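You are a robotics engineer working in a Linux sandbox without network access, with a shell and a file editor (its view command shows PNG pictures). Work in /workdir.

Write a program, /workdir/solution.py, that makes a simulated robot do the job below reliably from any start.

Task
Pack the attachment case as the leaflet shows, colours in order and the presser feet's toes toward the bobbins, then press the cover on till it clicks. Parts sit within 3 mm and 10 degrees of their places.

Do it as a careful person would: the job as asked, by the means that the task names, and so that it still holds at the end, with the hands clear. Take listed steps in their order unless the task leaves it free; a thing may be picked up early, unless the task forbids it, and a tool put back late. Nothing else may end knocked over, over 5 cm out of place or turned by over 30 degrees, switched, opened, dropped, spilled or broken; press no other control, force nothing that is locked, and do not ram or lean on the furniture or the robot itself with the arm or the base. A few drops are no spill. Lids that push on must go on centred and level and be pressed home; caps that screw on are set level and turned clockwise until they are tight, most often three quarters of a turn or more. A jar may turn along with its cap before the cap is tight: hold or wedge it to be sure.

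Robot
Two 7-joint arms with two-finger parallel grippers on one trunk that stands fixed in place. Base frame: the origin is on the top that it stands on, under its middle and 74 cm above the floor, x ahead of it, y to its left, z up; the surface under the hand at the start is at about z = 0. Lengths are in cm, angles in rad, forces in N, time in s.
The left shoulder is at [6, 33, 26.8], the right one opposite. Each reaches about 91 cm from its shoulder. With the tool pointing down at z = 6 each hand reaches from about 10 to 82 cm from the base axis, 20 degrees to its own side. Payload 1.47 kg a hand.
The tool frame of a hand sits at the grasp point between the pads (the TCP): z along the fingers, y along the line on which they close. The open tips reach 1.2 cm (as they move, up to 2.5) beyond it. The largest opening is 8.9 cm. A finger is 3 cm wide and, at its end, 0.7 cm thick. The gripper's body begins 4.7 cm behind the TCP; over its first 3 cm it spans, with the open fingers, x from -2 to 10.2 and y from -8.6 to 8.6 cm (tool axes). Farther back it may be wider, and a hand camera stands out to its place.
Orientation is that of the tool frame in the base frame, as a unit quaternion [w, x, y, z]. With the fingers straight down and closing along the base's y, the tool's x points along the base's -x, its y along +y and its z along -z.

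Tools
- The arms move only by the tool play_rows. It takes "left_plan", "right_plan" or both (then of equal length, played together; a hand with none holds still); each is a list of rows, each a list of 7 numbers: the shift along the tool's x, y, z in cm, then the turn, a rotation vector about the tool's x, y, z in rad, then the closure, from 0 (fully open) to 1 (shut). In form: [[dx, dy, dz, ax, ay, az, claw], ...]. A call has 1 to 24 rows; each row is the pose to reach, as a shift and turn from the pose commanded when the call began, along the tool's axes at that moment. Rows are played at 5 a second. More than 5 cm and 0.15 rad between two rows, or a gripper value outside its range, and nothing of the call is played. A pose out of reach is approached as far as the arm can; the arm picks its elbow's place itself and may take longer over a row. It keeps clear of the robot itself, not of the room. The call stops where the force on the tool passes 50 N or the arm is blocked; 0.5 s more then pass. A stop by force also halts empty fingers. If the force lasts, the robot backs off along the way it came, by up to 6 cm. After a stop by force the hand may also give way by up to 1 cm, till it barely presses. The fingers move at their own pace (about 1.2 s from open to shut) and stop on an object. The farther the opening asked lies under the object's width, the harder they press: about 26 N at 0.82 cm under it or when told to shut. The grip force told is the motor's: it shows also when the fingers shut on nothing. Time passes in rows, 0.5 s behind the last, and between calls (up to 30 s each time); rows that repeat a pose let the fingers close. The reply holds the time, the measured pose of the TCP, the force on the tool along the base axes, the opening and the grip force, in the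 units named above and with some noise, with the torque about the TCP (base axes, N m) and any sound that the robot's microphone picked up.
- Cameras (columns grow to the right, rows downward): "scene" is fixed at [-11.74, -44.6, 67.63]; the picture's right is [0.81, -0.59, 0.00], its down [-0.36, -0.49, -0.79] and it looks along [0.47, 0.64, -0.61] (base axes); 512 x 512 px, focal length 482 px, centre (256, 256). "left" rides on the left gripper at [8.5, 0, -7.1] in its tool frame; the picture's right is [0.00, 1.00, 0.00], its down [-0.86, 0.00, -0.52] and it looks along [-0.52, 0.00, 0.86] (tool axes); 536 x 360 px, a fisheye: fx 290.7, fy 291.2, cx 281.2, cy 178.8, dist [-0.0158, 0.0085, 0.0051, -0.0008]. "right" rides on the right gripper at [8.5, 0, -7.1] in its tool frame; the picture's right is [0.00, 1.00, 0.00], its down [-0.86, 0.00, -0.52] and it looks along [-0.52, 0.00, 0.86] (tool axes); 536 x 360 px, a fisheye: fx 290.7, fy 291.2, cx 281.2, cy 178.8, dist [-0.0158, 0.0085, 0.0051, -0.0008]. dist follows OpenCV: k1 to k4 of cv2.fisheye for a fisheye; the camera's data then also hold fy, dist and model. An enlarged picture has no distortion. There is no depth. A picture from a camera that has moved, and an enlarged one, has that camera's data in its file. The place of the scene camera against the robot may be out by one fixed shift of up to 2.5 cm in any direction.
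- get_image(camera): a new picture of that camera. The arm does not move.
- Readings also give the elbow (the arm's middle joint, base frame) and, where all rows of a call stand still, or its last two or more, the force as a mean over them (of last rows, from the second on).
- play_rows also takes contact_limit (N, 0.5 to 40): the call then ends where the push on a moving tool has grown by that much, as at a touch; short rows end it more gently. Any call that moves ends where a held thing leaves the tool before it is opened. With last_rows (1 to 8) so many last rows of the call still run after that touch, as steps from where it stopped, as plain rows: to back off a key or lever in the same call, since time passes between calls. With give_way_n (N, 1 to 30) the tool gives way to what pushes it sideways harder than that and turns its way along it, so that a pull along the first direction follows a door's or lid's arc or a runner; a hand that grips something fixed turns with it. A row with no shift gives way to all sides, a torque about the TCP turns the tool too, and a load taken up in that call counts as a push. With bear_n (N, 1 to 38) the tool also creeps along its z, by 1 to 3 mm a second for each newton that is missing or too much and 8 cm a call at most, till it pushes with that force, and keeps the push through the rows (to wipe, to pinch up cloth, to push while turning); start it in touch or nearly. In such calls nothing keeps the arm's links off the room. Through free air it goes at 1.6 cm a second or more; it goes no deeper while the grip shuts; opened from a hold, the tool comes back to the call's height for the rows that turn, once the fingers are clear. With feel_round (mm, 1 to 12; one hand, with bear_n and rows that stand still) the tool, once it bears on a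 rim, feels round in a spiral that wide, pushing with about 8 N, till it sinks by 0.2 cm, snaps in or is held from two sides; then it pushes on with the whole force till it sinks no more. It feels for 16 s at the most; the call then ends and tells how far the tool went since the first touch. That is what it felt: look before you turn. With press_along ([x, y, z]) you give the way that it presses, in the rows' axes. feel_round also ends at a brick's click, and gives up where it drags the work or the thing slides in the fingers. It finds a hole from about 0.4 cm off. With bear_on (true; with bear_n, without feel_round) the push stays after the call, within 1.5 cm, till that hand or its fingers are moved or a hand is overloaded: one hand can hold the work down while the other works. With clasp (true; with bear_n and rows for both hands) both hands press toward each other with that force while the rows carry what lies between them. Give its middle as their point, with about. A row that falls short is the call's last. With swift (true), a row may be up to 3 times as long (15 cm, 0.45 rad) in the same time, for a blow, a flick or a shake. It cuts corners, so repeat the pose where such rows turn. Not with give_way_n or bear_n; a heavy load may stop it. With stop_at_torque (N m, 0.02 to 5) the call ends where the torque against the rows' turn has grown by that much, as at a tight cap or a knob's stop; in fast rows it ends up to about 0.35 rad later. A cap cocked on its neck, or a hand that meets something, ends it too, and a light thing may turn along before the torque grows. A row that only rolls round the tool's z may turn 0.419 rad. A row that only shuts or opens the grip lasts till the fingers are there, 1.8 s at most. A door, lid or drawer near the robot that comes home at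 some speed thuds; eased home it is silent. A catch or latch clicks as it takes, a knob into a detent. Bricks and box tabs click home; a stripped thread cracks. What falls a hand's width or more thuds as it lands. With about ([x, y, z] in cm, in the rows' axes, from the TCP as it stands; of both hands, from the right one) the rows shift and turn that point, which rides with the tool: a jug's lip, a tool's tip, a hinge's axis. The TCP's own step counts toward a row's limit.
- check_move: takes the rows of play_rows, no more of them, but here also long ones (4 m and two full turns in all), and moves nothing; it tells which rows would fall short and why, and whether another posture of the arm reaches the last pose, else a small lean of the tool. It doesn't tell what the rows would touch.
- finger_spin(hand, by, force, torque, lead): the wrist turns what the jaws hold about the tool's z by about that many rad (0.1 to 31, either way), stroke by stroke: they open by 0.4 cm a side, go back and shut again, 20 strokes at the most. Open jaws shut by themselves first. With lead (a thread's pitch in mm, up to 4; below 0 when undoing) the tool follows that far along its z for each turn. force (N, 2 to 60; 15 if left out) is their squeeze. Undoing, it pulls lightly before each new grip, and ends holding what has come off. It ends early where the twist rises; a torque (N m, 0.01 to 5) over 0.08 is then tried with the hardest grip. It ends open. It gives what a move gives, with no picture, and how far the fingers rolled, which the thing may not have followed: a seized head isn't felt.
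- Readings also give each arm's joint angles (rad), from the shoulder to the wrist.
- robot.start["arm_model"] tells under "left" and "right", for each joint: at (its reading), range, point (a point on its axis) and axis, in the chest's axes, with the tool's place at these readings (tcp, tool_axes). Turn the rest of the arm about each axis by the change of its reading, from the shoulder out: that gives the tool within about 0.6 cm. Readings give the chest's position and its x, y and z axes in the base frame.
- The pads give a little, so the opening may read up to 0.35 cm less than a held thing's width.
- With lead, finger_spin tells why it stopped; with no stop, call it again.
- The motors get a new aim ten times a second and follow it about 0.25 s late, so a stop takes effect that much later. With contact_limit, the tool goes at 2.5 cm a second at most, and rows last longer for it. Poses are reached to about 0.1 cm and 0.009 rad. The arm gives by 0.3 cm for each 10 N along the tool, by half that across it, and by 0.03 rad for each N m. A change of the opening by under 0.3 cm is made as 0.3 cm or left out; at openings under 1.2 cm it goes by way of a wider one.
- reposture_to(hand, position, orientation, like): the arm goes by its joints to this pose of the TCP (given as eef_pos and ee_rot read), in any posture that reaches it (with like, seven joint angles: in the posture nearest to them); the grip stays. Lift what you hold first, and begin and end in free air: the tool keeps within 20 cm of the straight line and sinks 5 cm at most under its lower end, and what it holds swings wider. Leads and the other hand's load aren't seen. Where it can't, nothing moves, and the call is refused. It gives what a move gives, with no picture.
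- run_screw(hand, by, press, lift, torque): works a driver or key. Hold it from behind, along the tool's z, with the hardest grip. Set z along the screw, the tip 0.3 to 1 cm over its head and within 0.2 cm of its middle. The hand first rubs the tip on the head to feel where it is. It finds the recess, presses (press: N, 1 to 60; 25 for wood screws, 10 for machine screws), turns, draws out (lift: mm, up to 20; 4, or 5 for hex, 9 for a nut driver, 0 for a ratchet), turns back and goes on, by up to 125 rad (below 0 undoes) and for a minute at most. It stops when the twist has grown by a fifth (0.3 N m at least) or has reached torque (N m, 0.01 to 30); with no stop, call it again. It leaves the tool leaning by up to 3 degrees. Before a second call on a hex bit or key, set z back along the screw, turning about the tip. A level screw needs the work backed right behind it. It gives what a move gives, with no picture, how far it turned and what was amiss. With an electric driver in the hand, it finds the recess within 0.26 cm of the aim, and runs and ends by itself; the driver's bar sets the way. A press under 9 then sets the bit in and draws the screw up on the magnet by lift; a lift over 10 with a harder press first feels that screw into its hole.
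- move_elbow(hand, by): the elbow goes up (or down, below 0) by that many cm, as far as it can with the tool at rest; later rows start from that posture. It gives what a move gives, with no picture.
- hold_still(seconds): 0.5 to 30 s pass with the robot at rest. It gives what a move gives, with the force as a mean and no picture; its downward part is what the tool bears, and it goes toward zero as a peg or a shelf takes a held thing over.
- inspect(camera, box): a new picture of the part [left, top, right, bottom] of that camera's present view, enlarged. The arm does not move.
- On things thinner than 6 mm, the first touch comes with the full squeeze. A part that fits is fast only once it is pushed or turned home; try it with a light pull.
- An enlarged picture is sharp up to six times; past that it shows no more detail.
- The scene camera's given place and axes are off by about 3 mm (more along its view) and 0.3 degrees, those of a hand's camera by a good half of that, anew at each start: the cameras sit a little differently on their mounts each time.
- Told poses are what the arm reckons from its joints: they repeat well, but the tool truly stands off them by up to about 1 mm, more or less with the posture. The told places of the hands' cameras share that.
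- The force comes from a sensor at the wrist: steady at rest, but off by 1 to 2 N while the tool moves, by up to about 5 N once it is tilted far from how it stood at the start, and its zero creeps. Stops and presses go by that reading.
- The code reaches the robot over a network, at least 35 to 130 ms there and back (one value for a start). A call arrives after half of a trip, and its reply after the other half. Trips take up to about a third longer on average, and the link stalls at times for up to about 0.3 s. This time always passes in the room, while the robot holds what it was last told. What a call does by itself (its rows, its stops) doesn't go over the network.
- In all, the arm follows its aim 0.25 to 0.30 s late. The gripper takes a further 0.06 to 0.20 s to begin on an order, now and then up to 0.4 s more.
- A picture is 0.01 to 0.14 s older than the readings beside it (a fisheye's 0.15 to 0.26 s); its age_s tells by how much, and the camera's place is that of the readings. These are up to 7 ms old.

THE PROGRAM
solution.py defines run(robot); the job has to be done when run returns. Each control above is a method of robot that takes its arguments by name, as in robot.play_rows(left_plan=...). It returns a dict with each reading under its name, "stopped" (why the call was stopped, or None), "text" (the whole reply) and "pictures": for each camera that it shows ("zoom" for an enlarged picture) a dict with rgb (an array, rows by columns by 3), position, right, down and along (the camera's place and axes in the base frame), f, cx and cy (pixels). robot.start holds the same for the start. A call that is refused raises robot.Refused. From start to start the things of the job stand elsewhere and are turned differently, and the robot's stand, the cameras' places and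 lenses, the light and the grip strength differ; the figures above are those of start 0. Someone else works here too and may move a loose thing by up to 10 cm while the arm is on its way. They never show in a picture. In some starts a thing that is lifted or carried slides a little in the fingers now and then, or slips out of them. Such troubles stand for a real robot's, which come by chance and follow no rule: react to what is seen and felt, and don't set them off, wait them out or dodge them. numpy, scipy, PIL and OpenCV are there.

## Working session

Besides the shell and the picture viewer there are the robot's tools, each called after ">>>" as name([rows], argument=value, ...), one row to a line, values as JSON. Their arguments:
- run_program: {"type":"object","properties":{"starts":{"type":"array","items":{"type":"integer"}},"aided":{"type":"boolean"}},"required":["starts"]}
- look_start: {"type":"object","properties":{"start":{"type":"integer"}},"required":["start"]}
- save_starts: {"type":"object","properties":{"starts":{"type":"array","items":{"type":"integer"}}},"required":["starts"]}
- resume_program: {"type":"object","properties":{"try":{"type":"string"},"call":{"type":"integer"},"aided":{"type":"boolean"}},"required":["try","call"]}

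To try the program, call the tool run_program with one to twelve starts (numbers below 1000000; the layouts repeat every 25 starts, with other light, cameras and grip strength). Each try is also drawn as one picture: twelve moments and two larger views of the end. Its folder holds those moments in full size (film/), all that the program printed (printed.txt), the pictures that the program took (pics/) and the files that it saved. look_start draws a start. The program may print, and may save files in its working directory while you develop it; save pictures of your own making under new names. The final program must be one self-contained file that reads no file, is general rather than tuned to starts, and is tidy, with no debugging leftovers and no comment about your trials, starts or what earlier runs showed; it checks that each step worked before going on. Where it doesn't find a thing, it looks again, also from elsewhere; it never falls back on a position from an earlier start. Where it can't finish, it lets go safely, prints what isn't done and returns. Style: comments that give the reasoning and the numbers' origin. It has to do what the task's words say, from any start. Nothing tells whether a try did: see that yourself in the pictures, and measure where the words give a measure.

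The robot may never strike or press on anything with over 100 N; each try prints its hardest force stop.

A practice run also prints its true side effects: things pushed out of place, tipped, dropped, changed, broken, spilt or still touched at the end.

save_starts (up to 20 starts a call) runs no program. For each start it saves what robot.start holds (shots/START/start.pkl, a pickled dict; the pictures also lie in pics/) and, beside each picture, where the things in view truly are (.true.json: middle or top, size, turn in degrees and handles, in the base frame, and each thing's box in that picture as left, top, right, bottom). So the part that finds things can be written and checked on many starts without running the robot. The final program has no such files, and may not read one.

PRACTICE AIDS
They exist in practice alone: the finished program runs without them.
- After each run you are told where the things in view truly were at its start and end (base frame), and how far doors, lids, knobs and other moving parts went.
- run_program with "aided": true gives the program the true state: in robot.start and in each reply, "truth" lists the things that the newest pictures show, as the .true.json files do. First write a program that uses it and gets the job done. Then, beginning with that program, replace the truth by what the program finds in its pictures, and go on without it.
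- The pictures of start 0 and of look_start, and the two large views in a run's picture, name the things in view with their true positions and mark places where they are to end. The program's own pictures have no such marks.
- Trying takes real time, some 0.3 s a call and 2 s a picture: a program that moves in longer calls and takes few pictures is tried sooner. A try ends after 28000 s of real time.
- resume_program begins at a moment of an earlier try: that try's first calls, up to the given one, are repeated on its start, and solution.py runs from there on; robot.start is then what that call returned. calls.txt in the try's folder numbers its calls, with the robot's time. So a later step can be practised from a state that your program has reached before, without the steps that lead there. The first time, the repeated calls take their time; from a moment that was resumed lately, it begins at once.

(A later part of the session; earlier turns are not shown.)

```bash
cd /workdir && cat src/h_plan.py
```

```text
# ----------------------------------------------------------------------------
# Choosing an arm, a grip and a way
# ----------------------------------------------------------------------------

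SPARES = (1.4, 0.7)  # by how much the jaws are wider than a part when they take it; the second in tight places
LOOSE = 0.6  # and when they let go of it in its seat
HOVER = 4.5  # the hand looks from this far back before it takes something
TILTS = (-0.5, 0.95)  # beyond these the camera, or the wrist, comes within 2 cm of the fingertips' level
LOW = 2.0  # things are carried this high over the table: clear of the case, yet with little to fall

# tool: the tool's pose in the part's frame. put: the hand's tilt when it sets the part down.
Grip = namedtuple("Grip", "cost tool width put spare", defaults=SPARES[:1])
Plan = namedtuple("Plan", "arm part grip goal")


def seat_grips(part):
    """The upright grips with which a standing part goes into its seat, each in a list of its own."""
    for rank, (direction, width) in enumerate(part.holds):
        for yaw in np.arange(12) * PI / 6 if direction is None else (direction - PI / 2, direction + PI / 2):
            yield [Grip(3 * rank, hand_pose(part.pinch, yaw) @ pose((-part.shown, 0, -tip_reach(width))), width, 0.0)]


def closing_lines(part):
    """The directions, square to a part's faces and not far from level, in which the jaws can close on it."""
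    x, y, z = part.T[:3, :3].T
    if not part.round:
        lines = [x, y, z]
    elif abs(z[2]) > 0.95:
        lines = [np.cos(angle) * x + np.sin(angle) * y for angle in np.arange(6) * PI / 6]
    else:
        lines = [unit(np.cross(z, EZ)), z]
    # Of three square directions, one is always within 0.62 rad of level.
    return [sign * line for line in lines if abs(line[2]) < np.sin(0.62) for sign in (1, -1)]


def pinched(points):
    """Width, middle and size (in cells of 2.5 mm) of the patch on which the jaws would hold; None if they wouldn't.

    The points are a part's, in the tool's axes from between the fingertips.
    """
    inside = np.minimum(1.5 - abs(points[:, 0]), -points[:, 2])
    swept, held = points[inside > -0.1], points[inside > 0.15]
    if not len(held):
        return None
    # The widest place has to lie well within the pads and on both sides alike, or the part is squeezed out.
    low, high = swept[:, 1].min(), swept[:, 1].max()
    sides = [{*map(tuple, np.rint(held[abs(held[:, 1] - y) < 0.04, ::2] / 0.25))} for y in (low, high)]
    size = len(sides[0] & sides[1])
    return (high - low, (low + high) / 2, size) if size >= 3 and 0.7 < high - low < OPEN - SPARES[0] else None


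def table_grips(part):
    """Grips with which a part, however it lies, can be set down elsewhere and as near upright as may be.

    For each way of turning the hand they come as a list. The wrist tips the part about the
    line on which the jaws close; from near upright it then drops onto its base by itself.
    """
    skin = apply(part.T, part.body.skin(0.12 if part.body is part.shape else 0.3))
    heights = {part.body.lowest(part.T) + z for z in (0.2, 0.6, 1.2, part.pinch[2])}
    fingers = gripper_shape(2.0)
    for line, tilt in product(closing_lines(part), (0, 0.45, 0.9, TILTS[0])):
        R = upright(0, 0, 0, np.arctan2(-line[0], line[1])) @ pose(turn=np.arcsin(line[2]) * EX) @ pose(turn=(PI + tilt) * EY)
        ups = [sign * R[:3, :3].T @ part.T[:3, 2] for sign in ((1, -1) if part.on_peg else (1,))]
        puts = [np.clip(np.arctan2(up[0], -up[2]), *TILTS) for up in ups]
        askew, put = min((np.arccos(np.clip(up @ (np.sin(t), 0, -np.cos(t)), -1, 1)), t) for up, t in zip(ups, puts))
        corner = fingers.lowest(R @ pose((0, 0, -tip_reach(2.0))))
        grips = []
        for height, aside in product(heights, np.arange(-2, 2.1, 0.5)):
            tips = shifted(R, part.place * (1, 1, 0) + aside * unit(np.cross(line, EZ)) + (height - corner) * EZ)
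            if patch := pinched(apply(inverse(tips), skin)):
                width, middle, size = patch
                tool = inverse(part.T) @ tips @ pose((0, middle, -tip_reach(width)))
                grip = Grip(0, tool, width, put)
                fall = part.body.lowest(put_down(part, grip, np.zeros(3), 0))
                if gripper_shape(width + SPARES[0]).lowest(part.T @ tool) > 0.1:
                    grips.append(grip._replace(cost=8 * askew + 2 * abs(tilt) + 8 * abs(line[2]) + 3 * fall + 12 / size + 0.3 * abs(aside)))
        yield grips


def put_down(part, grip, place, yaw):
    """The part's pose over a place when it, or a fingertip, just touches the table."""
    tool = hand_pose((0, 0, 0), yaw, grip.put)
    T = tool @ inverse(grip.tool)
    lowest = min(part.body.lowest(T), gripper_shape(grip.width).lowest(tool))
    return shifted(T, place - apply(T, part.middle) * (1, 1, 0) - lowest * EZ)


def load_points(part, grip):
    """Points on the hand and what it holds, in the tool frame."""
    return np.vstack([hand_points(round(grip.width, 1), 1.0), apply(inverse(grip.tool), part.body.skin(0.8))])


def lifted(tool):
    """Where a carry starts and ends: 1.2 cm up, and farther back if the hand leans to get under something."""
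    return shifted(backed(tool, 3 * (PI - lean_of(tool))), 1.2 * EZ)


class Planner:
    def __init__(self, scout):
        self.scout, self.room = scout, scout.room

    def crowding(self, tool, gap, but):
        """A cost for little room round the hand on its way in; infinite under 1.2 mm."""
        points = hand_points(round(gap, 1), 0.4)
        free = self.room.clearances(np.vstack([apply(backed(tool, cm), points) for cm in (0, HOVER / 2, HOVER)]), but)
        return np.inf if free.min() < 0.12 else 6 * (np.maximum(1.2 - free, 0) ** 2).sum()

    @staticmethod
    def strain(arm, tool):
        """A cost for a wrist near its stop and an arm near its limits, 17 and 71 cm from shoulder to wrist."""
        twist, reach = abs(arm.twist(tool)), norm(apply(tool, -24.7 * EZ) - arm.shoulder)
        if twist > 2.9 or not 17 < reach < 71:
            return np.inf
        return 4 * max(twist - 2, 0) ** 2 + 0.3 * max(26 - reach, reach - 60, 0)

    def takes(self, part, grip_lists, beside):
        """(cost, arm, grip, joint angles) for the best grip of each list that there is room for, the best first."""
        takes = []
        for grips in grip_lists:
            best = Grip(np.inf, None, 0, 0)
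            for grip in sorted((g._replace(cost=g.cost + 3 * i, spare=spare) for g in grips for i, spare in enumerate(SPARES)), key=first):
                if grip.cost < best.cost:
                    cost = grip.cost + self.crowding(part.T @ grip.tool, grip.width + grip.spare, [part, *beside])
                    best = min(best, grip._replace(cost=cost), key=first)
            for arm in self.room.arms if best.cost < np.inf else ():
                take = part.T @ best.tool
                # A grip that has failed at this place is tried again only after the others.
                failures = sum(norm((T - take)[:3, 3]) < 2 and norm(turn_of(inverse(T) @ take)) < 0.4 for T in part.failed)
                cost = best.cost + self.strain(arm, take) + 0.3 * abs(arm.twist(take) - arm.twist(arm.T)) + 2 * arm.parked + 5 * failures
                if cost < np.inf and (joints := self.room.posture(arm, take)) is not None:
                    takes.append((cost, arm, best, joints))
        return sorted(takes, key=first)

    def gives(self, arm, part, grip, goals):
        """(cost, plan) for each of the (cost, goal) pairs at which the arm can let go."""
        for cost, goal in goals:
            give = goal @ grip.tool
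            cost += self.strain(arm, give) + 0.5 * abs(arm.twist(give) - arm.twist(part.T @ grip.tool))
            if cost < np.inf and self.room.posture(arm, give) is not None:
                cost += self.crowding(give, grip.width + LOOSE, [part, self.scout.case])
                if cost < np.inf:
                    yield cost, Plan(arm, part, grip, goal)

    def seats(self, part):
        """The (cost, goal) pairs of a part's seat: all turns in which it looks the same."""
        return [(0, self.scout.case.T @ part.seat @ pose(turn=turn * EZ)) for turn in np.arange(0, 6.2, part.alike or PI / 2)]

    def free_places(self, arm, part):
        """Three places on bare table, with the most room round them, from which some arm can bring the part home."""
        def space(taken):
            return CELL * cv2.distanceTransform((~taken).astype(np.uint8), cv2.DIST_L2, 5)

        def reaches(some_arm, points):
            # Between these distances from the shoulder the hand can tilt either way.
            return abs(norm(points[..., :2] - some_arm.shoulder[:2]) - 44) < 13

        points, heights = cell_points(0), heights_of(self.room.fixed() + self.room.loose([part]), 0)
        room = np.minimum(space((heights > 0) | ~self.room.bare) - norm(part.body.bounds[1][:2]), 7)
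        # The hand needs more room by tall things than by parts.
        room = np.minimum(room, np.minimum(space(heights > CLEAR), self.room.within_walls(points)) - 9)
        over_seat = apply(self.scout.case.T @ part.seat, part.pinch + 2 * EZ)
        packers = [a for a in self.room.arms if self.room.posture(a, a.over(over_seat, 0, 0)) is not None]
        worth = room - 0.05 * norm(points - part.place) - 8 * ~np.any([reaches(a, points) for a in packers], 0)
        worth[~reaches(arm, points) | (points[..., 0] < 18) | (room < 1)] = -np.inf
        places = []
        while len(places) < 3 and worth.max() > -np.inf:
            places.append(points[np.unravel_index(worth.argmax(), CELLS)])
            worth[norm(points - places[-1]) < 5] = -np.inf
        return places

    @staticmethod
    def table_goals(arm, part, grip, places):
        return [(rank, put_down(part, grip, place, arm.bearing(pose(place)) + PI + twist))
                for rank, place in enumerate(places) for twist in (0, 1.0, -1.0, 2.0, -2.0)]

    def over(self, plan):
        """Where the carry ends: a seat is looked at from above what is packed round it."""
        give = plan.goal @ plan.grip.tool
        if not self.scout.on_case(plan.goal[:3, 3]):
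            return lifted(give)
        return shifted(give, (5.5 if plan.part is self.scout.cover else 3.0) * EZ)

    def carry(self, plan, take, joints, alone=False):
        """The rows from the take to over the goal, if the arm can also go down there; else None."""
        arm, part, grip, goal = plan
        rows = between(take, lifted(take), 0.7)
        joints = self.room.rollout(arm, joints, rows, alone)
        if joints is None:
            return None
        way = self.room.route(arm, rows[-1], joints, self.over(plan), load_points(part, grip), LOW, [part], alone)
        if way is None or self.room.rollout(arm, way[1], between(way[0][-1], goal @ grip.tool, 3), alone) is None:
            return None
        return rows + way[0]

    def approach(self, plan, joints):
        """The rows to where the hand looks before it takes the part, if all the plan holds and the robot agrees."""
        arm, part, grip, goal = plan
        # The other arm is sent aside only for a plan that could work.
        if not self.room.other(arm).parked and not self.carry(plan, part.T @ grip.tool, joints, alone=True):
            return None
        self.scout.activate(arm)
        take, points = part.T @ grip.tool, hand_points(round(grip.width + grip.spare, 1), 1.0)
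        onward = self.carry(plan, take, joints)
        if onward is None:
            return None
        self.room.rise(arm)
        arm.raise_elbow()
        way = self.room.route(arm, arm.T, arm.joints, backed(take, HOVER), points, CLEAR, [part])
        return way[0] if way and arm.would_follow(way[0], [take], onward, [goal @ grip.tool]) else None

    def choose(self, options):
        """The best of the (cost, plan, joint angles) that holds up, with the rows to its start; or None."""
        failed = []
        for cost, plan, joints in sorted(options, key=first):
            # What failed twice with an arm and a grip is likely their fault.
            if len(failed) < 20 and sum(arm is plan.arm and grip is plan.grip for arm, grip in failed) < 2:
                way = self.approach(plan, joints)
                log("option", plan.arm.name, plan.part.name, "cost %.1f" % cost, "w %.2f" % plan.grip.width, plan.grip.spare, "lean %.2f put %.2f" % (PI - lean_of(plan.part.T @ plan.grip.tool), plan.grip.put), "twists %.2f %.2f" % (plan.arm.twist(plan.part.T @ plan.grip.tool), plan.arm.twist(plan.goal @ plan.grip.tool)), "goal", plan.goal[:3, 3].round(1), way and len(way))  # DBG
                if way:
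                    return plan, way
                failed.append((plan.arm, plan.grip))
        return None

    def to_seat(self, part):
        takes = self.takes(part, seat_grips(part), ()) if part.standing else []
        return self.choose([(cost + more, plan, joints) for cost, arm, grip, joints in takes
                            for more, plan in self.gives(arm, part, grip, self.seats(part))])

    def to_table(self, part):
        places = {arm: self.free_places(arm, part) for arm in self.room.arms}
        return self.choose([(cost + more, plan, joints) for cost, arm, grip, joints in self.takes(part, table_grips(part), ())[:12]
                            for more, plan in self.gives(arm, part, grip, self.table_goals(arm, part, grip, places[arm]))])

    def in_the_way(self, part):
        """The neighbours without which the part could be taken, the nearest first."""
        near = [p for p in self.scout.parts if p is not part and p.T is not None and norm(p.place - part.place) < 7]
        grips = list(table_grips(part))
        return [p for p in sorted(near, key=lambda p: norm(p.place - part.place)) if self.takes(part, grips, [p])] or near
```

```bash
cd /workdir && cat src/i_job.py src/z_debug.py; cat build.py ed.py
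```

```text
# ----------------------------------------------------------------------------
# The job
# ----------------------------------------------------------------------------

SQUEEZE = 0.8  # asked under a part's width, this gives the full 26 N
PATIENCE = 12  # steps for one thing; one that lands upside down after a slip takes about six


class Job:
    def __init__(self, robot):
        self.arms = [Arm(robot, name) for name in ("left", "right")]
        _ST["arms"] = self.arms  # DBG
        self.scout = Scout(self.arms)
        self.room, self.planner = self.scout.room, Planner(self.scout)
        self.parts, self.cover, self.case = self.scout.parts, self.scout.cover, self.scout.case
        self.load = None  # the plan whose part is in the hand
        self.reviewed = False

    def begin(self):
        tag("start")  # DBG
        for arm in self.arms:
            self.room.take_in(Chart(arm.view(arm.robot.start["pictures"][arm.name])))
            arm.go(shifted(arm.T, (HIGH - arm.T[2, 3]) * EZ), 4.5)
        self.scout.survey()

    def work(self):
        """Takes step after step, each chosen from what is known by then."""
        while (thing := self.next_thing()) is not None:
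            thing.steps += 1
            try:
                self.step(thing)
            except Mishap as trouble:
                print(f"{thing.name}: {trouble}")
                log("MISHAP", thing.name, trouble)  # DBG
                self.recover(thing)

    def next_thing(self):
        due = [part for part in self.parts if not part.packed] or [self.cover]
        if self.case.T is None:
            due = [self.case]
        return next((thing for thing in due if not thing.packed and thing.steps < PATIENCE), None)

    def step(self, thing):
        log("==", thing.name, thing.T is not None and thing.place.round(2))  # DBG
        if thing.T is None:
            self.look_for(thing)
        elif thing is self.cover and not self.reviewed:
            self.scout.review()
            self.reviewed = all(part.packed for part in self.parts)
        elif choice := self.planner.to_seat(thing):
            self.move(choice, self.seat)
        else:
            # No one grip does it: it lies on its side, in a tight place, or out of the packing arm's reach.
            self.move(self.planner.to_table(thing) or self.make_room(thing), self.set_down)

    def look_for(self, thing):
        if not self.scout.search(thing):
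            # It may have been taken for another part, so those are looked for afresh; three rounds are enough.
            for part in self.parts:
                if not part.packed and part.hue == thing.hue:
                    part.lose()
            thing.steps += PATIENCE // 3
            print(f"{thing.name}: it was not found")

    def make_room(self, part):
        for neighbour in self.planner.in_the_way(part):
            if choice := self.planner.to_table(neighbour):
                return choice
        part.lose()
        raise Mishap("no arm can take it where it lies")

    def recover(self, thing):
        """Empties the hand, and looks whether things round the thing are still as they were."""
        try:
            if self.load:
                self.put_away(self.load)
            if thing.T is not None:
                for arm in islice(self.scout.visit(self.scout.around(thing.place * (1, 1, 0), 30)), 1):
                    self.scout.look_round(arm, [])
        except Mishap as trouble:
            print(f"{thing.name}: {trouble}")
            log("MISHAP in recovery", thing.name, trouble)  # DBG

    # --- taking, carrying and setting down

    def move(self, choice, let_go):
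        plan = self.pick(*choice)
        if plan:
            self.bring(plan)
            let_go(plan)

    def pick(self, plan, way):
        """Takes hold of the part; returns the plan with the grip as it came out, or None to plan anew."""
        arm, part, grip, _ = plan
        arm.asked = min(grip.width + grip.spare, OPEN)
        arm.sweep(way)
        arm.raise_elbow()
        before, T = part.T, self.scout.see_again(arm, part)
        if T is None:
            part.lose()
            raise Mishap("it is not where it was")
        part.T, take = T, T @ grip.tool
        if norm(turn_of(inverse(before) @ T)) > 0.35 or self.planner.crowding(take, arm.asked, [part]) == np.inf:
            log("replan")  # DBG
            return None
        part.failed.append(take)
        arm.go(backed(take, HOVER - 1))
        if arm.feel(take, 0.5, 5):
            arm.go(backed(take, HOVER))
            raise Mishap("the fingers met something on their way down")
        arm.set_gap(grip.width - SQUEEZE)
        log("gripped", arm.gap, (inverse(take) @ arm.T)[:3, 3], arm.force)  # DBG
        # The pads give, so the opening reads about 1 mm under the width.
        if abs(arm.gap + 0.1 - grip.width) > 0.4:
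            self.release(plan, grip.spare, HOVER)
            part.lose()
            raise Mishap("the jaws did not close on it as they should")
        part.failed.pop()
        part.packed = False
        self.reviewed &= part is self.cover
        # The jaws have drawn it to their middle, and square if they close on flat sides.
        tool = grip.tool @ pose((inverse(take) @ arm.T)[:3, 3] * (1, 0, 1))
        self.load = plan._replace(grip=grip._replace(tool=tool))
        return self.load

    def loaded(self, move, *arguments):
        """Makes a move, and goes on only if the jaws are still held apart by their load."""
        arm, part, grip, _ = self.load
        try:
            return move(*arguments)
        finally:
            part.T = arm.T @ inverse(grip.tool)
            if arm.gap < grip.width - 0.6 or "left the tool" in (arm.stopped or ""):
                log("DROP", part.name, part.place, arm.gap)  # DBG
                self.load, self.reviewed = None, False
                part.lose()
                arm.set_gap(grip.width + LOOSE)
                raise Mishap("it slipped out of the fingers")

    def bring(self, plan):
        way = self.planner.carry(plan, plan.arm.T, plan.arm.joints)
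        if way is None:
            plan.part.failed.append(plan.arm.T)
            raise Mishap("no way was found to carry it")
        log("carry", len(way), "top %.1f" % (max(T[2, 3] for T in way) - plan.arm.T[2, 3]))  # DBG
        self.loaded(plan.arm.sweep, way)

    def release(self, plan, spare, back):
        self.load = None
        plan.arm.set_gap(plan.grip.width + spare)
        plan.arm.go(backed(plan.arm.T, back), 1.2)

    def set_down(self, plan):
        arm, part, grip, goal = plan
        self.loaded(arm.feel, shifted(goal @ grip.tool, -0.3 * EZ), 0.2, 3)
        log("set down", (part.T - goal)[:3, 3], "lean %.2f" % lean_of(part.T), "fall %.2f" % part.body.lowest(part.T))  # DBG
        if part.standing and abs(part.body.lowest(part.T)) < 0.3:
            part.T = upright(*part.T[:2, 3], 0, yaw_of(part.T))
        else:
            part.lose()
        self.release(plan, SPARES[0], HOVER)

    def put_away(self, plan):
        """Sets the load down on a free place or, if there is no way to one, on what is under it."""
        arm, part, grip, _ = plan
        places = self.planner.free_places(arm, part) if self.case.T is not None else []
        for _, away in sorted(self.planner.gives(arm, part, grip, self.planner.table_goals(arm, part, grip, places)), key=first):
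            if way := self.planner.carry(away, arm.T, arm.joints):
                self.loaded(arm.sweep, way)
                self.set_down(away)
                break
        else:
            self.loaded(arm.feel, shifted(arm.T, -part.body.lowest(part.T) * EZ), 0.3, 3)
            self.release(plan, LOOSE, HOVER)
        # It may have sat otherwise in the fingers than was thought.
        part.lose()

    # --- into the seat

    def seat(self, plan):
        arm, part, grip, goal = plan
        on_case = inverse(self.case.T) @ self.scout.seat_for(part, goal)
        # How far above its seat a thing meets the peg's tip, the pocket's rim or, for the cover, the foam's edge.
        rim = (PEG_TOP if part.on_peg else FOAM_TOP) - part.seat[2, 3]
        # The arm's scatter alone lands it on the rim now and then; only later tries assume that the look is off.
        for x, y in ((0, 0), (0, 0), (-1, 0), (1, 0), (0, -1), (0, 1)):
            held = self.look_at_seat(plan._replace(goal=self.case.T @ on_case))
            target = self.case.T @ on_case @ inverse(held) @ pose((x * POCKET_PLAY, y * POCKET_PLAY, 0))
            if part is self.cover:
                # It is put in line while its rim is still above the oil bottle's tip.
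                self.loaded(arm.go, shifted(target, 4.8 * EZ))
            self.loaded(arm.go, shifted(target, (rim + 0.3) * EZ))
            arm.heard = ""
            self.loaded(arm.feel, shifted(target, -0.4 * EZ), 0.1, 2.5)
            short = arm.T[2, 3] - target[2, 3]
            log("probe", part.name, "short %.2f" % short, "side", (arm.T - target)[:2, 3], arm.force)  # DBG
            # On a rim it stops 3.5 mm short or more. The cover rests on its catch, 2 mm short.
            if short < 0.3 and self.press(arm) if part is self.cover else short < 0.17:
                break
            self.loaded(arm.go, self.planner.over(plan._replace(goal=self.case.T @ on_case)), 1.0)
        else:
            raise Mishap("it does not go into its seat")
        part.T = self.case.T @ on_case
        self.release(plan, LOOSE, 3.5)
        if part is self.cover:
            part.packed = True
            return
        tag(("after", part.name, part.T))  # DBG
        if not self.scout.in_seat(part, [self.scout.screened(arm.zoom(part.place, 3.5), part, part.place)]):
            self.scout.study(part)

    def look_at_seat(self, plan):
        """Finds the case, and the load's pose in the tool frame, from one stand: so the arm's errors cancel."""
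        arm, part, grip, goal = plan
        tag(("seat", part.name, inverse(grip.tool)))  # DBG
        view = arm.zoom(goal[:3, 3], 14 if part is self.cover else 8)
        if part is not self.cover:
            view.screens.append((part.body, part.T))
        # Through the cover the case's edges are fainter.
        if not self.scout.fit_case(view, self.case.T, 0.33 if part is self.cover else 0.5):
            self.loaded(arm.go, shifted(arm.T, 12 * EZ))
            if not self.scout.find_case(arm, arm.look()):
                self.case.lose()
            raise Mishap("the case is not where it was")
        tag(("held", part.name, inverse(grip.tool)))  # DBG
        if part is not self.cover:
            view = arm.zoom(part.place, 3)
        del view.screens[1:]
        tips = arm.T @ pose((0, 0, tip_reach(grip.width)))
        spin = 0.1 if part.round and part.alike else 0.004
        # As gripped it can only be off along the pads. Slid in them it may also be lower, or tipped;
        # one picture tells that less well, so it has to fit clearly better.
        fits = [(0.03, fit(part.shape, shifted(part.T, tips[:3, 0] * x), [view], (0.15, 0.08, 0.01, 0.004, 0.006, spin), 0.08, tips))
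                for x in (0, -0.12, 0.12)]
        fits += [(0, fit(part.shape, shifted(part.T, -z * EZ), [view], (0.4, 0.08, 0.4, 0.004, 0.15, spin), 0.1, tips))
                 for z in (0, 0.2, 0.45)]
        score, T = max(((bonus + support(part.shape, T, view), T) for bonus, T in fits), key=first)
        D = inverse(tips) @ T @ inverse(part.T) @ tips  # DBG
        log("held fit", view.n, "%.2f" % score, D[:3, 3], turn_of(D))  # DBG
        if score < 0.5 or lean_of(T) > 0.15:
            raise Mishap("it has turned in the fingers")
        return inverse(arm.T) @ T

    def press(self, arm):
        """Presses harder and harder until the catch clicks; it may take 45 N, and the robot stops at 50."""
        for newtons in (30, 46, None):
            # The arm gives by 0.3 cm for each 10 N, and the fingers slide until their tips bear on the top.
            rows = between(arm.T, shifted(arm.T, -1.8 * EZ), 0.1)
            arm.play(rows, **({"contact_limit": float(np.clip(newtons - arm.force[2], 1, 40))} if newtons else {}))
            log("press", newtons, arm.T[:3, 3], arm.force, arm.heard, arm.stopped)  # DBG
            if "snap" in arm.heard or "click" in arm.heard:
                return True
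        return False

    def finish(self):
        """Lets go of what is held, and takes both hands up and aside."""
        for arm in self.arms:
            try:
                if self.load:
                    self.put_away(self.load)
                self.room.rise(arm)
                self.room.park(arm)
            except Mishap as trouble:
                print(f"{arm.name} arm: {trouble}")


def run(robot):
    job = Job(robot)
    try:
        job.begin()
        job.work()
    except Mishap as trouble:
        print("Given up:", trouble)
    job.finish()
    undone = [part.name for part in job.parts if not part.packed] + ["cover"] * (not job.cover.packed)
    print("Not done: " + ", ".join(undone) if undone else "All parts are packed, and the cover has clicked home.")


import pickle as _pk
_LF = open("log.txt", "w"); _PF = open("z.pkl", "wb"); _ST = {"tag": "", "n": 0, "arms": []}
np.set_printoptions(suppress=True, linewidth=200, precision=3)
def log(*a):
    print("%6.1f" % max([x.time for x in _ST["arms"]] + [0]), *a, file=_LF, flush=True)
def tag(t): _ST["tag"] = t
def keep(arm, view):
    p = {k: v for k, v in view.data.items() if k != "rgb"}
    p.update(png=cv2.imencode(".png", view.data["rgb"])[1], tag=_ST["tag"], T=arm.T, mount=arm.mount, gap=arm.gap, arm=arm.name, q=arm.joints, n=_ST["n"], time=arm.time)
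    view.n = _ST["n"]; _ST["n"] += 1
    _pk.dump(p, _PF); _PF.flush()
import glob,sys
mode=sys.argv[1] if len(sys.argv)>1 else 'debug'
files=sorted(glob.glob('/workdir/src/[a-y]_*.py'))
if mode=='final':
    out=''.join(l for f in files for l in open(f) if not l.rstrip().endswith('# DBG'))
else:
    out=''.join(open(f).read() for f in files+['/workdir/src/z_debug.py']+sys.argv[2:])
compile(out,'solution.py','exec')
open('/workdir/solution.py','w').write(out);print(mode,out.count('\n'),'lines')
def sub(path, old, new, count=1):
    path='/workdir/src/'+path
    s=open(path).read()
    assert old in s, (path, old)
    open(path,'w').write(s.replace(old,new,count))
def span(path, a, b, new):
    """replace from the start of a up to the start of b"""
    path='/workdir/src/'+path
    s=open(path).read()
    i=s.index(a); j=len(s) if b is None else s.index(b,i+1)
    open(path,'w').write(s[:i]+new+s[j:])
```

```bash
cd /workdir && cat runs/020_start21/printed.txt | head -40; grep -n "== oil" runs/020_start21/log.txt | head -2; awk '/== seam guide/{f=1} f' runs/020_start21/log.txt | cut -c1-260 | head -220
```

```text
cover: it does not go into its seat
cover: the arm fell short of its goal
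cover: it does not go into its seat
cover: it does not go into its seat
cover: the arm fell short of its goal
cover: it does not go into its seat
Not done: cover
282: 462.5 == oil bottle [ 50.64 -31.57   2.13]
 482.9 == seam guide [ 38.54 -33.4    0.79]
 484.4 option right seam guide cost 1.1 w 1.20 1.4 lean 0.00 put 0.00 twists 0.68 -0.42 goal [ 35.9 -19.9   1.3] 7
 486.8 pick fit 92 0.75 [-0.11  -0.095 -0.03 ] -0.0
 492.0 gripped 1.19 [ 0.005 -0.027 -0.016] [ 0.   0.1 -0.4]
 492.0 carry 13 top 4.5
 495.5 case fit 93 0.88 [ 35.971 -16.46   -0.041] [-0.    -0.002  0.004]
 495.5 held fit 94 0.79 [-0.023  0.017  0.001] [0.002 0.002 0.001]
 499.5 probe seam guide short -0.04 side [0.028 0.022] [0.2 0.1 0.2]
 502.3 in seat seam guide 95 0.92 0.06
 502.3 == cover [20.07  7.14  3.37]
 507.1 case fit 96 0.88 [ 36.041 -16.51    0.057] [ 0.001 -0.     0.003]
 507.1 in seat red bobbin 96 1.07 0.09
 507.1 in seat yellow bobbin 96 1.07 0.08
 507.1 in seat green bobbin 96 1.03 0.07
 507.1 in seat blue bobbin 96 1.02 0.05
 507.1 in seat zip foot 96 0.82 0.05
 507.1 in seat gliding foot 96 0.91 0.08
 507.1 in seat hemming foot 96 0.97 0.06
 507.1 in seat bobbin case 96 0.94 0.07
 507.1 in seat bobbin case 96 0.88 0.10
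 507.1 in seat orange needle pack 96 1.02 0.06
 507.1 in seat purple needle pack 96 1.00 0.10
 507.1 in seat oil bottle 96 0.98 0.06
 507.1 in seat seam guide 96 0.96 0.06
 507.1 == cover [20.07  7.14  3.37]
 507.1 option right cover cost 0.9 w 1.60 1.4 lean 0.00 put 0.00 twists 2.10 1.07 goal [ 36.  -16.5   1.1] 15
 512.6 cover fit 0.89 [19.755  7.303 -0.047] [ 0.    -0.002  0.191]
 517.8 gripped 1.6 [ 0.    -0.017 -0.022] [ 0.5  0.3 -0.2]
 517.8 carry 18 top 7.2
 522.3 case fit 98 0.47 [ 36.071 -16.714   0.043] [0.002 0.007 0.003]
 522.3 held fit 98 0.75 [0.014 0.001 0.008] [ 0.002 -0.004  0.003]
 527.2 probe cover short 0.32 side [-0.031  0.002] [-0.4  0.4 -1. ]
 529.2 case fit 99 0.46 [ 36.043 -16.827   0.038] [0.001 0.004 0.002]
 529.2 held fit 99 0.76 [0.016 0.012 0.045] [-0.002  0.005  0.002]
 534.0 probe cover short 0.38 side [ 0.025 -0.011] [-0.1  0.4 -1. ]
 536.0 case fit 100 0.47 [ 36.031 -16.953   0.05 ] [-0.002  0.003  0.002]
 536.0 held fit 100 0.76 [0.017 0.014 0.004] [-0.003  0.004  0.003]
 540.7 probe cover short 0.39 side [-0.013  0.04 ] [ 0.2  0.2 -0.9]
 542.7 case fit 101 0.47 [ 36.001 -17.091   0.04 ] [-0.     0.005  0.002]
 542.7 held fit 101 0.77 [0.022 0.007 0.005] [-0.002  0.007  0.002]
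 547.5 probe cover short 0.36 side [0.03  0.006] [ 0.   0.2 -1. ]
 549.5 case fit 102 0.45 [ 36.029 -17.151   0.042] [ 0.    -0.002  0.003]
 549.5 held fit 102 0.74 [0.022 0.008 0.001] [-0.001  0.012  0.003]
 554.6 probe cover short 0.23 side [ 0.022 -0.025] [-0.1  0.6 -1.5]
 558.6 press 30 [ 36.02 -17.13   8.98] [0.5 0.6 0.2]  stopped in row 17 (right hand): the force on the tool changed by as much as was asked; the commanded pose now lies on the row's line, as far along as the tool got
 562.5 press 46 [ 36.   -17.15   8.98] [-0.6 -0.4  1.3]  stopped in row 17 (right hand): the force on the tool changed by as much as was asked; the commanded pose now lies on the row's line, as far along as the tool got
 566.9 right STOP stopped in row 18 (right hand): the force on the tool passed its limit at 50 N (the readings are from after the stop); the commanded pose is now the measured one HEARD None at [ 36.02 -17.12   8.98] gap 1.6 F [-1.   0.   2.3]
 566.9 press None [ 36.02 -17.12   8.98] [-1.   0.   2.3]  stopped in row 18 (right hand): the force on the tool passed its limit at 50 N (the readings are from after the stop); the commanded pose is now the measured one
 568.9 case fit 103 0.46 [ 36.057 -17.183   0.052] [0.001 0.004 0.004]
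 568.9 held fit 103 0.54 [0.052 0.005 0.001] [ 0.     0.001 -0.001]
 574.1 probe cover short 0.10 side [-0.02   0.012] [ 0.   0.3 -0.7]
 577.3 press 30 [ 36.08 -17.24   8.98] [-2.   1.7  1.2]  stopped in row 13 (right hand): the force on the tool changed by as much as was asked; the commanded pose now lies on the row's line, as far along as the tool got
 581.1 press 46 [ 36.09 -17.28   8.97] [-0.8 -0.2  0.7]  stopped in row 16 (right hand): the force on the tool changed by as much as was asked; the commanded pose now lies on the row's line, as far along as the tool got
 585.6 right STOP stopped in row 18 (right hand): the force on the tool passed its limit at 53 N (the readings are from after the stop); the commanded pose is now the measured one HEARD None at [ 36.1  -17.26   8.96] gap 1.6 F [-1.   0.   1.1]
 585.6 press None [ 36.1  -17.26   8.96] [-1.   0.   1.1]  stopped in row 18 (right hand): the force on the tool passed its limit at 53 N (the readings are from after the stop); the commanded pose is now the measured one
 587.6 MISHAP cover it does not go into its seat
 594.4 set down [ 0.024 -0.024 -0.207] lean 0.00 fall -0.26
 597.6 == cover False
 599.3 cover fit 0.84 [ 35.924 -47.058  -0.017] [0.001 0.    0.559]
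 599.3 clutter 6 (array([  32. , -106.5,    0. ]), array([ 56., -79.,  27.]))
 599.3 == cover [ 35.93 -47.06   3.48]
 599.3 option right cover cost 0.1 w 1.60 1.4 lean 0.00 put 0.00 twists 1.00 1.09 goal [ 36.1 -17.2   1.1] 4
 601.7 cover fit 0.84 [ 36.008 -47.055  -0.032] [0.001 0.001 0.559]
 606.9 gripped 1.6 [-0.012 -0.008  0.013] [ 0.   0.6 -0.1]
 606.9 carry 18 top 7.3
 611.4 case fit 107 0.46 [ 36.057 -17.366   0.037] [0.    0.003 0.005]
 611.4 held fit 107 0.75 [-0.003  0.004  0.06 ] [ 0.001 -0.006  0.001]
 616.2 probe cover short 0.37 side [ 0.039 -0.028] [-0.3  0.2 -0.4]
 618.2 case fit 108 0.44 [ 36.061 -17.636   0.044] [0.001 0.003 0.006]
 618.2 held fit 108 0.77 [-0.001  0.006  0.06 ] [-0.    -0.005  0.002]
 623.5 probe cover short 0.19 side [-0.015  0.029] [ 0.1  0.4 -1.2]
 627.2 press 30 [ 36.1  -17.6    8.97] [-1.   0.2  0.5]  stopped in row 16 (right hand): the force on the tool changed by as much as was asked; the commanded pose now lies on the row's line, as far along as the tool got
 631.2 press 46 [ 36.1  -17.62   8.96] [-1.3  0.2  0.7]  stopped in row 17 (right hand): the force on the tool changed by as much as was asked; the commanded pose now lies on the row's line, as far along as the tool got
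 635.7 right STOP stopped in row 18 (right hand): the force on the tool passed its limit at 50 N (the readings are from after the stop); the commanded pose is now the measured one HEARD None at [ 36.11 -17.64   8.94] gap 1.6 F [-1.8  0.4  2. ]
 635.7 press None [ 36.11 -17.64   8.94] [-1.8  0.4  2. ]  stopped in row 18 (right hand): the force on the tool passed its limit at 50 N (the readings are from after the stop); the commanded pose is now the measured one
 637.7 case fit 109 0.46 [ 36.082 -17.758   0.045] [-0.     0.001  0.005]
 637.7 held fit 109 0.77 [-0.016  0.006 -0.181] [-0.     0.004  0.002]
 643.8 probe cover short 0.21 side [0.02  0.035] [-0.6  0.5 -0.1]
 647.0 press 30 [ 36.12 -17.77   8.98] [-0.9 -0.4  0.5]  stopped in row 13 (right hand): the force on the tool changed by as much as was asked; the commanded pose now lies on the row's line, as far along as the tool got
 650.7 press 46 [ 36.12 -17.76   8.97] [-1.5  0.1  1.3]  stopped in row 16 (right hand): the force on the tool changed by as much as was asked; the commanded pose now lies on the row's line, as far along as the tool got
 655.2 right STOP stopped in row 18 (right hand): the force on the tool passed its limit at 53 N (the readings are from after the stop); the commanded pose is now the measured one HEARD None at [ 36.14 -17.74   8.95] gap 1.6 F [-1.3  0.8  1. ]
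 655.2 press None [ 36.14 -17.74   8.95] [-1.3  0.8  1. ]  stopped in row 18 (right hand): the force on the tool passed its limit at 53 N (the readings are from after the stop); the commanded pose is now the measured one
 658.0 case fit 110 0.55 [ 36.047 -17.167   0.028] [-0.     0.003  0.005]
 658.0 held fit 110 0.78 [-0.024  0.003 -0.147] [-0.001  0.022  0.002]
 662.6 probe cover short 0.46 side [ 0.007 -0.023] [-0.4 -0.2  0.2]
 664.6 case fit 111 0.45 [ 36.101 -17.248   0.059] [-0.     0.001  0.006]
 664.6 held fit 111 0.55 [-0.184  0.011 -0.009] [ 0.002 -0.001 -0.001]
 670.3 probe cover short -0.00 side [ 0.    -0.015] [-0.1  0.2  0.2]
 673.5 press 30 [ 36.07 -17.08   8.97] [-0.4  0.   0.5]  stopped in row 13 (right hand): the force on the tool changed by as much as was asked; the commanded pose now lies on the row's line, as far along as the tool got
 677.5 press 46 [ 36.07 -17.08   8.96] [-0.8 -0.2  0.9]  stopped in row 17 (right hand): the force on the tool changed by as much as was asked; the commanded pose now lies on the row's line, as far along as the tool got
 681.7 press None [ 36.13 -17.04   8.93] [-16.7 -10.6  43.4]  None
 683.7 MISHAP cover the arm fell short of its goal
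 690.7 set down [ 0.08  -0.073 -0.152] lean 0.00 fall -0.19
 693.9 == cover False
 695.8 cover fit 0.84 [ 38.011 -47.122  -0.042] [ 0.001 -0.002  0.59 ]
 695.8 clutter 6 (array([  32. , -106.5,    0. ]), array([ 56., -79.,  27.]))
 695.8 == cover [ 38.   -47.13   3.46]
 695.8 option right cover cost 0.1 w 1.60 1.4 lean 0.00 put 0.00 twists 1.01 1.09 goal [ 36.1 -17.2   1.1] 4
 698.2 cover fit 0.85 [ 38.079 -47.095  -0.036] [0.    0.001 0.591]
 703.4 gripped 1.6 [0.013 0.003 0.01 ] [ 0.2  0.5 -0.5]
 703.4 carry 18 top 7.4
 707.9 case fit 115 0.43 [ 36.081 -17.489   0.072] [0.001 0.001 0.004]
 707.9 held fit 115 0.75 [0.007 0.007 0.056] [-0.001 -0.002  0.002]
 712.6 probe cover short 0.38 side [0.077 0.026] [-0.4  0.4 -0.1]
 714.6 case fit 116 0.46 [ 36.116 -17.682   0.034] [0.    0.004 0.003]
 714.6 held fit 116 0.77 [0.01  0.003 0.059] [ 0.001 -0.001  0.002]
 719.4 probe cover short 0.40 side [0.001 0.016] [-0.2  0.3 -0.2]
 721.4 case fit 117 0.43 [ 36.093 -17.924   0.058] [0.001 0.006 0.002]
 721.4 held fit 117 0.77 [0.01  0.004 0.057] [-0.001  0.     0.002]
 726.5 probe cover short 0.21 side [-0.015  0.036] [ 0.1  0.9 -1.3]
 730.5 press 30 [ 36.13 -17.93   8.94] [-0.3  0.2  0.3]  stopped in row 17 (right hand): the force on the tool changed by as much as was asked; the commanded pose now lies on the row's line, as far along as the tool got
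 734.4 press 46 [ 36.14 -17.93   8.93] [-0.9  0.7  0.8]  stopped in row 17 (right hand): the force on the tool changed by as much as was asked; the commanded pose now lies on the row's line, as far along as the tool got
 738.8 right STOP stopped in row 18 (right hand): the force on the tool passed its limit at 51 N (the readings are from after the stop); the commanded pose is now the measured one HEARD None at [ 36.16 -17.95   8.93] gap 1.6 F [-1.2  0.7  0.9]
 738.8 press None [ 36.16 -17.95   8.93] [-1.2  0.7  0.9]  stopped in row 18 (right hand): the force on the tool passed its limit at 51 N (the readings are from after the stop); the commanded pose is now the measured one
 740.9 case fit 118 0.43 [ 36.123 -17.996   0.027] [-0.003  0.003  0.006]
 740.9 held fit 118 0.73 [-0.085  0.018 -0.139] [-0.002  0.016  0.   ]
 745.7 probe cover short 0.46 side [0.039 0.046] [-0.3  0.5  0.2]
 747.7 case fit 119 0.45 [ 36.09  -18.147   0.048] [ 0.    -0.001  0.006]
 747.7 held fit 119 0.72 [-0.083  0.016 -0.133] [-0.002  0.019 -0.   ]
 752.2 probe cover short 0.50 side [0.009 0.056] [ 0.4  1.8 -1.3]
 754.2 case fit 120 0.48 [ 36.06  -18.036   0.046] [ 0.    -0.001  0.004]
 754.2 held fit 120 0.52 [ 0.004 -0.003 -0.005] [ 0.002 -0.003  0.001]
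 759.3 probe cover short 0.24 side [ 0.008 -0.055] [ 0.1  1.3 -0.9]
 763.0 press 30 [ 36.1  -17.94   8.96] [-1.3  0.3  1.8]  stopped in row 16 (right hand): the force on the tool changed by as much as was asked; the commanded pose now lies on the row's line, as far along as the tool got
 767.0 press 46 [ 36.11 -17.95   8.94] [-0.9  0.9  1. ]  stopped in row 17 (right hand): the force on the tool changed by as much as was asked; the commanded pose now lies on the row's line, as far along as the tool got
 771.4 right STOP stopped in row 18 (right hand): the force on the tool passed its limit at 50 N (the readings are from after the stop); the commanded pose is now the measured one HEARD None at [ 36.12 -17.95   8.93] gap 1.6 F [-1.4  0.8  0.8]
 771.4 press None [ 36.12 -17.95   8.93] [-1.4  0.8  0.8]  stopped in row 18 (right hand): the force on the tool passed its limit at 50 N (the readings are from after the stop); the commanded pose is now the measured one
 773.4 MISHAP cover it does not go into its seat
 780.7 set down [-0.017 -0.029 -0.245] lean 0.01 fall -0.32
 783.9 == cover False
 785.6 cover fit 0.82 [ 36.085 -48.015   0.043] [-0.002  0.005  0.535]
 785.6 clutter 6 (array([  32. , -106.5,    0. ]), array([ 56., -79.,  27.]))
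 785.6 == cover [ 36.1  -48.     3.54]
 785.6 option right cover cost 0.1 w 1.60 1.4 lean 0.01 put 0.00 twists 1.00 1.11 goal [ 36.1 -18.    1. ] 4
 787.9 cover fit 0.86 [ 36.011 -48.022  -0.05 ] [-0.     0.001  0.537]
 793.1 gripped 1.6 [ 0.014 -0.038  0.035] [-0.2  0.8 -0.2]
 793.1 carry 18 top 7.4
 797.6 case fit 124 0.41 [ 36.074 -17.096   0.031] [ 0.    -0.002  0.006]
 797.6 held fit 124 0.76 [-0.007  0.005  0.062] [-0.    -0.002  0.002]
 802.4 probe cover short 0.32 side [ 0.009 -0.016] [-0.2  0.7 -1.2]
 804.4 case fit 125 0.54 [ 36.104 -16.724   0.025] [0.004 0.005 0.005]
 804.4 held fit 125 0.75 [-0.004  0.008  0.065] [0.001 0.001 0.001]
 809.2 probe cover short 0.41 side [0.064 0.061] [-0.4  0.  -0.1]
 811.2 case fit 126 0.47 [ 36.082 -16.898   0.041] [0.    0.001 0.006]
 811.2 held fit 126 0.74 [-0.01   0.004  0.061] [-0.001  0.003  0.002]
 816.2 probe cover short 0.32 side [-0.028  0.001] [ 0.   0.4 -1.7]
 818.2 case fit 127 0.46 [ 36.074 -17.1     0.116] [-0.     0.001  0.005]
 818.2 held fit 127 0.75 [-0.009  0.005  0.058] [-0.001  0.009  0.002]
 823.1 probe cover short 0.32 side [0.042 0.021] [-0.5  0.5  0.1]
 825.1 case fit 128 0.47 [ 36.126 -17.258   0.068] [-0.001  0.001  0.003]
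 825.1 held fit 128 0.76 [-0.006  0.004  0.062] [-0.     0.01   0.002]
 829.6 probe cover short 0.51 side [-0.033 -0.028] [-0.1  0.6 -1.5]
 831.5 case fit 129 0.42 [ 36.104 -17.349   0.03 ] [0.005 0.005 0.003]
 831.5 held fit 129 0.75 [-0.008  0.009  0.06 ] [-0.001  0.011  0.002]
 836.0 probe cover short 0.36 side [-0.012  0.008] [-0.2  0.5 -1.4]
 838.0 MISHAP cover it does not go into its seat
 844.8 set down [-0.093 -0.004  0.01 ] lean 0.01 fall -0.10
 848.0 == cover False
 849.7 cover fit 0.83 [ 36.008 -47.495   0.04 ] [-0.003  0.006  0.55 ]
 849.7 clutter 6 (array([  32. , -106.5,    0. ]), array([ 56., -79.,  27.]))
 849.7 == cover [ 36.02 -47.48   3.54]
 849.7 option right cover cost 0.1 w 1.60 1.4 lean 0.01 put 0.00 twists 1.00 1.10 goal [ 36.1 -17.4   1. ] 4
 852.0 cover fit 0.85 [ 35.95  -47.527  -0.036] [-0.002  0.003  0.55 ]
 857.4 gripped 1.6 [0.036 0.012 0.008] [ 0.   0.6 -0.4]
 857.4 carry 18 top 7.3
 861.9 case fit 133 0.47 [ 36.094 -17.463   0.047] [0.001 0.004 0.003]
 861.9 held fit 133 0.75 [0.037 0.002 0.066] [0.003 0.001 0.002]
 866.6 probe cover short 0.38 side [ 0.026 -0.01 ] [-0.2  0.6 -1. ]
 868.6 case fit 134 0.46 [ 36.095 -17.584   0.033] [0.001 0.004 0.004]
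 868.6 held fit 134 0.76 [ 0.038 -0.     0.066] [0.002 0.001 0.002]
 873.6 probe cover short 0.29 side [-0.006  0.05 ] [ 0.2  0.4 -1.8]
 877.6 press 30 [ 36.12 -17.57   8.97] [-0.7 -0.1  0.8]  stopped in row 17 (right hand): the force on the tool changed by as much as was asked; the commanded pose now lies on the row's line, as far along as the tool got
 881.6 press 46 [ 36.15 -17.54   8.96] [-1.3  0.4  0.7]  stopped in row 17 (right hand): the force on the tool changed by as much as was asked; the commanded pose now lies on the row's line, as far along as the tool got
 885.8 press None [ 36.17 -17.57   8.94] [-18.6  -8.6  44.1]  None
 887.8 MISHAP cover the arm fell short of its goal
 894.9 set down [ 0.023  0.028 -0.236] lean 0.01 fall -0.31
 898.1 == cover False
 899.9 cover fit 0.84 [ 35.986 -47.517  -0.058] [-0.001 -0.001  0.549]
 899.9 clutter 6 (array([  32. , -106.5,    0. ]), array([ 56., -79.,  27.]))
 899.9 == cover [ 35.98 -47.52   3.44]
 899.9 option right cover cost 0.1 w 1.60 1.4 lean 0.00 put 0.00 twists 1.00 1.10 goal [ 36.1 -17.6   1. ] 4
 902.2 cover fit 0.84 [ 36.041 -47.484  -0.054] [0.001 0.001 0.55 ]
 907.3 gripped 1.6 [0.003 0.028 0.021] [ 0.1  0.7 -0.7]
 907.3 carry 18 top 7.4
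 911.8 case fit 138 0.47 [ 36.103 -17.704   0.051] [0.001 0.002 0.005]
 911.8 held fit 138 0.77 [0.049 0.006 0.053] [-0.     0.003  0.001]
 916.9 probe cover short 0.27 side [-0.02   0.027] [ 0.   0.3 -1.3]
 920.7 press 30 [ 36.13 -17.71   8.98] [-0.9  0.   1. ]  stopped in row 16 (right hand): the force on the tool changed by as much as was asked; the commanded pose now lies on the row's line, as far along as the tool got
 924.7 press 46 [ 36.16 -17.69   8.97] [0.1 0.8 0.2]  stopped in row 17 (right hand): the force on the tool changed by as much as was asked; the commanded pose now lies on the row's line, as far along as the tool got
 929.1 right STOP stopped in row 18 (right hand): the force on the tool passed its limit at 50 N (the readings are from after the stop); the commanded pose is now the measured one HEARD None at [ 36.18 -17.69   8.96] gap 1.6 F [-0.8  0.4  0.9]
 929.1 press None [ 36.18 -17.69   8.96] [-0.8  0.4  0.9]  stopped in row 18 (right hand): the force on the tool passed its limit at 50 N (the readings are from after the stop); the commanded pose is now the measured one
 931.1 case fit 139 0.45 [ 36.122 -17.706   0.051] [0.    0.    0.003]
 931.1 held fit 139 0.76 [-0.051  0.016 -0.134] [-0.001  0.019  0.   ]
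 935.9 probe cover short 0.37 side [0.027 0.027] [-0.1  0.4  0.2]
 937.9 case fit 140 0.44 [ 36.102 -17.816   0.033] [0.001 0.006 0.002]
 937.9 held fit 140 0.74 [-0.044  0.013 -0.133] [-0.001  0.019  0.   ]
 942.7 probe cover short 0.43 side [-0.001  0.001] [-0.3  0.6 -0.8]
 944.7 case fit 141 0.46 [ 36.104 -17.773   0.047] [-0.     0.003  0.003]
 944.7 held fit 141 0.71 [-0.067  0.012 -0.126] [-0.001  0.023  0.001]
 949.6 probe cover short 0.33 side [ 0.057 -0.003] [-0.2  0.6  0. ]
 951.6 case fit 142 0.44 [ 36.142 -17.8     0.02 ] [0.002 0.002 0.005]
 951.6 held fit 142 0.78 [0.037 0.008 0.12 ] [-0.     0.021  0.002]
 956.5 probe cover short 0.35 side [0.022 0.019] [-0.4  0.6 -0.2]
 958.5 case fit 143 0.44 [ 36.099 -17.853   0.05 ] [0.001 0.003 0.005]
 958.5 held fit 143 0.71 [-0.034  0.015  0.141] [-0.002  0.026  0.   ]
 963.2 probe cover short 0.38 side [0.022 0.036] [ 0.2  0.4 -0.4]
 965.0 MISHAP cover it does not go into its seat
 971.7 set down [ 0.025 -0.11   0.186] lean 0.01 fall 0.08
 978.3 parked right -1.0 40 36.0
```

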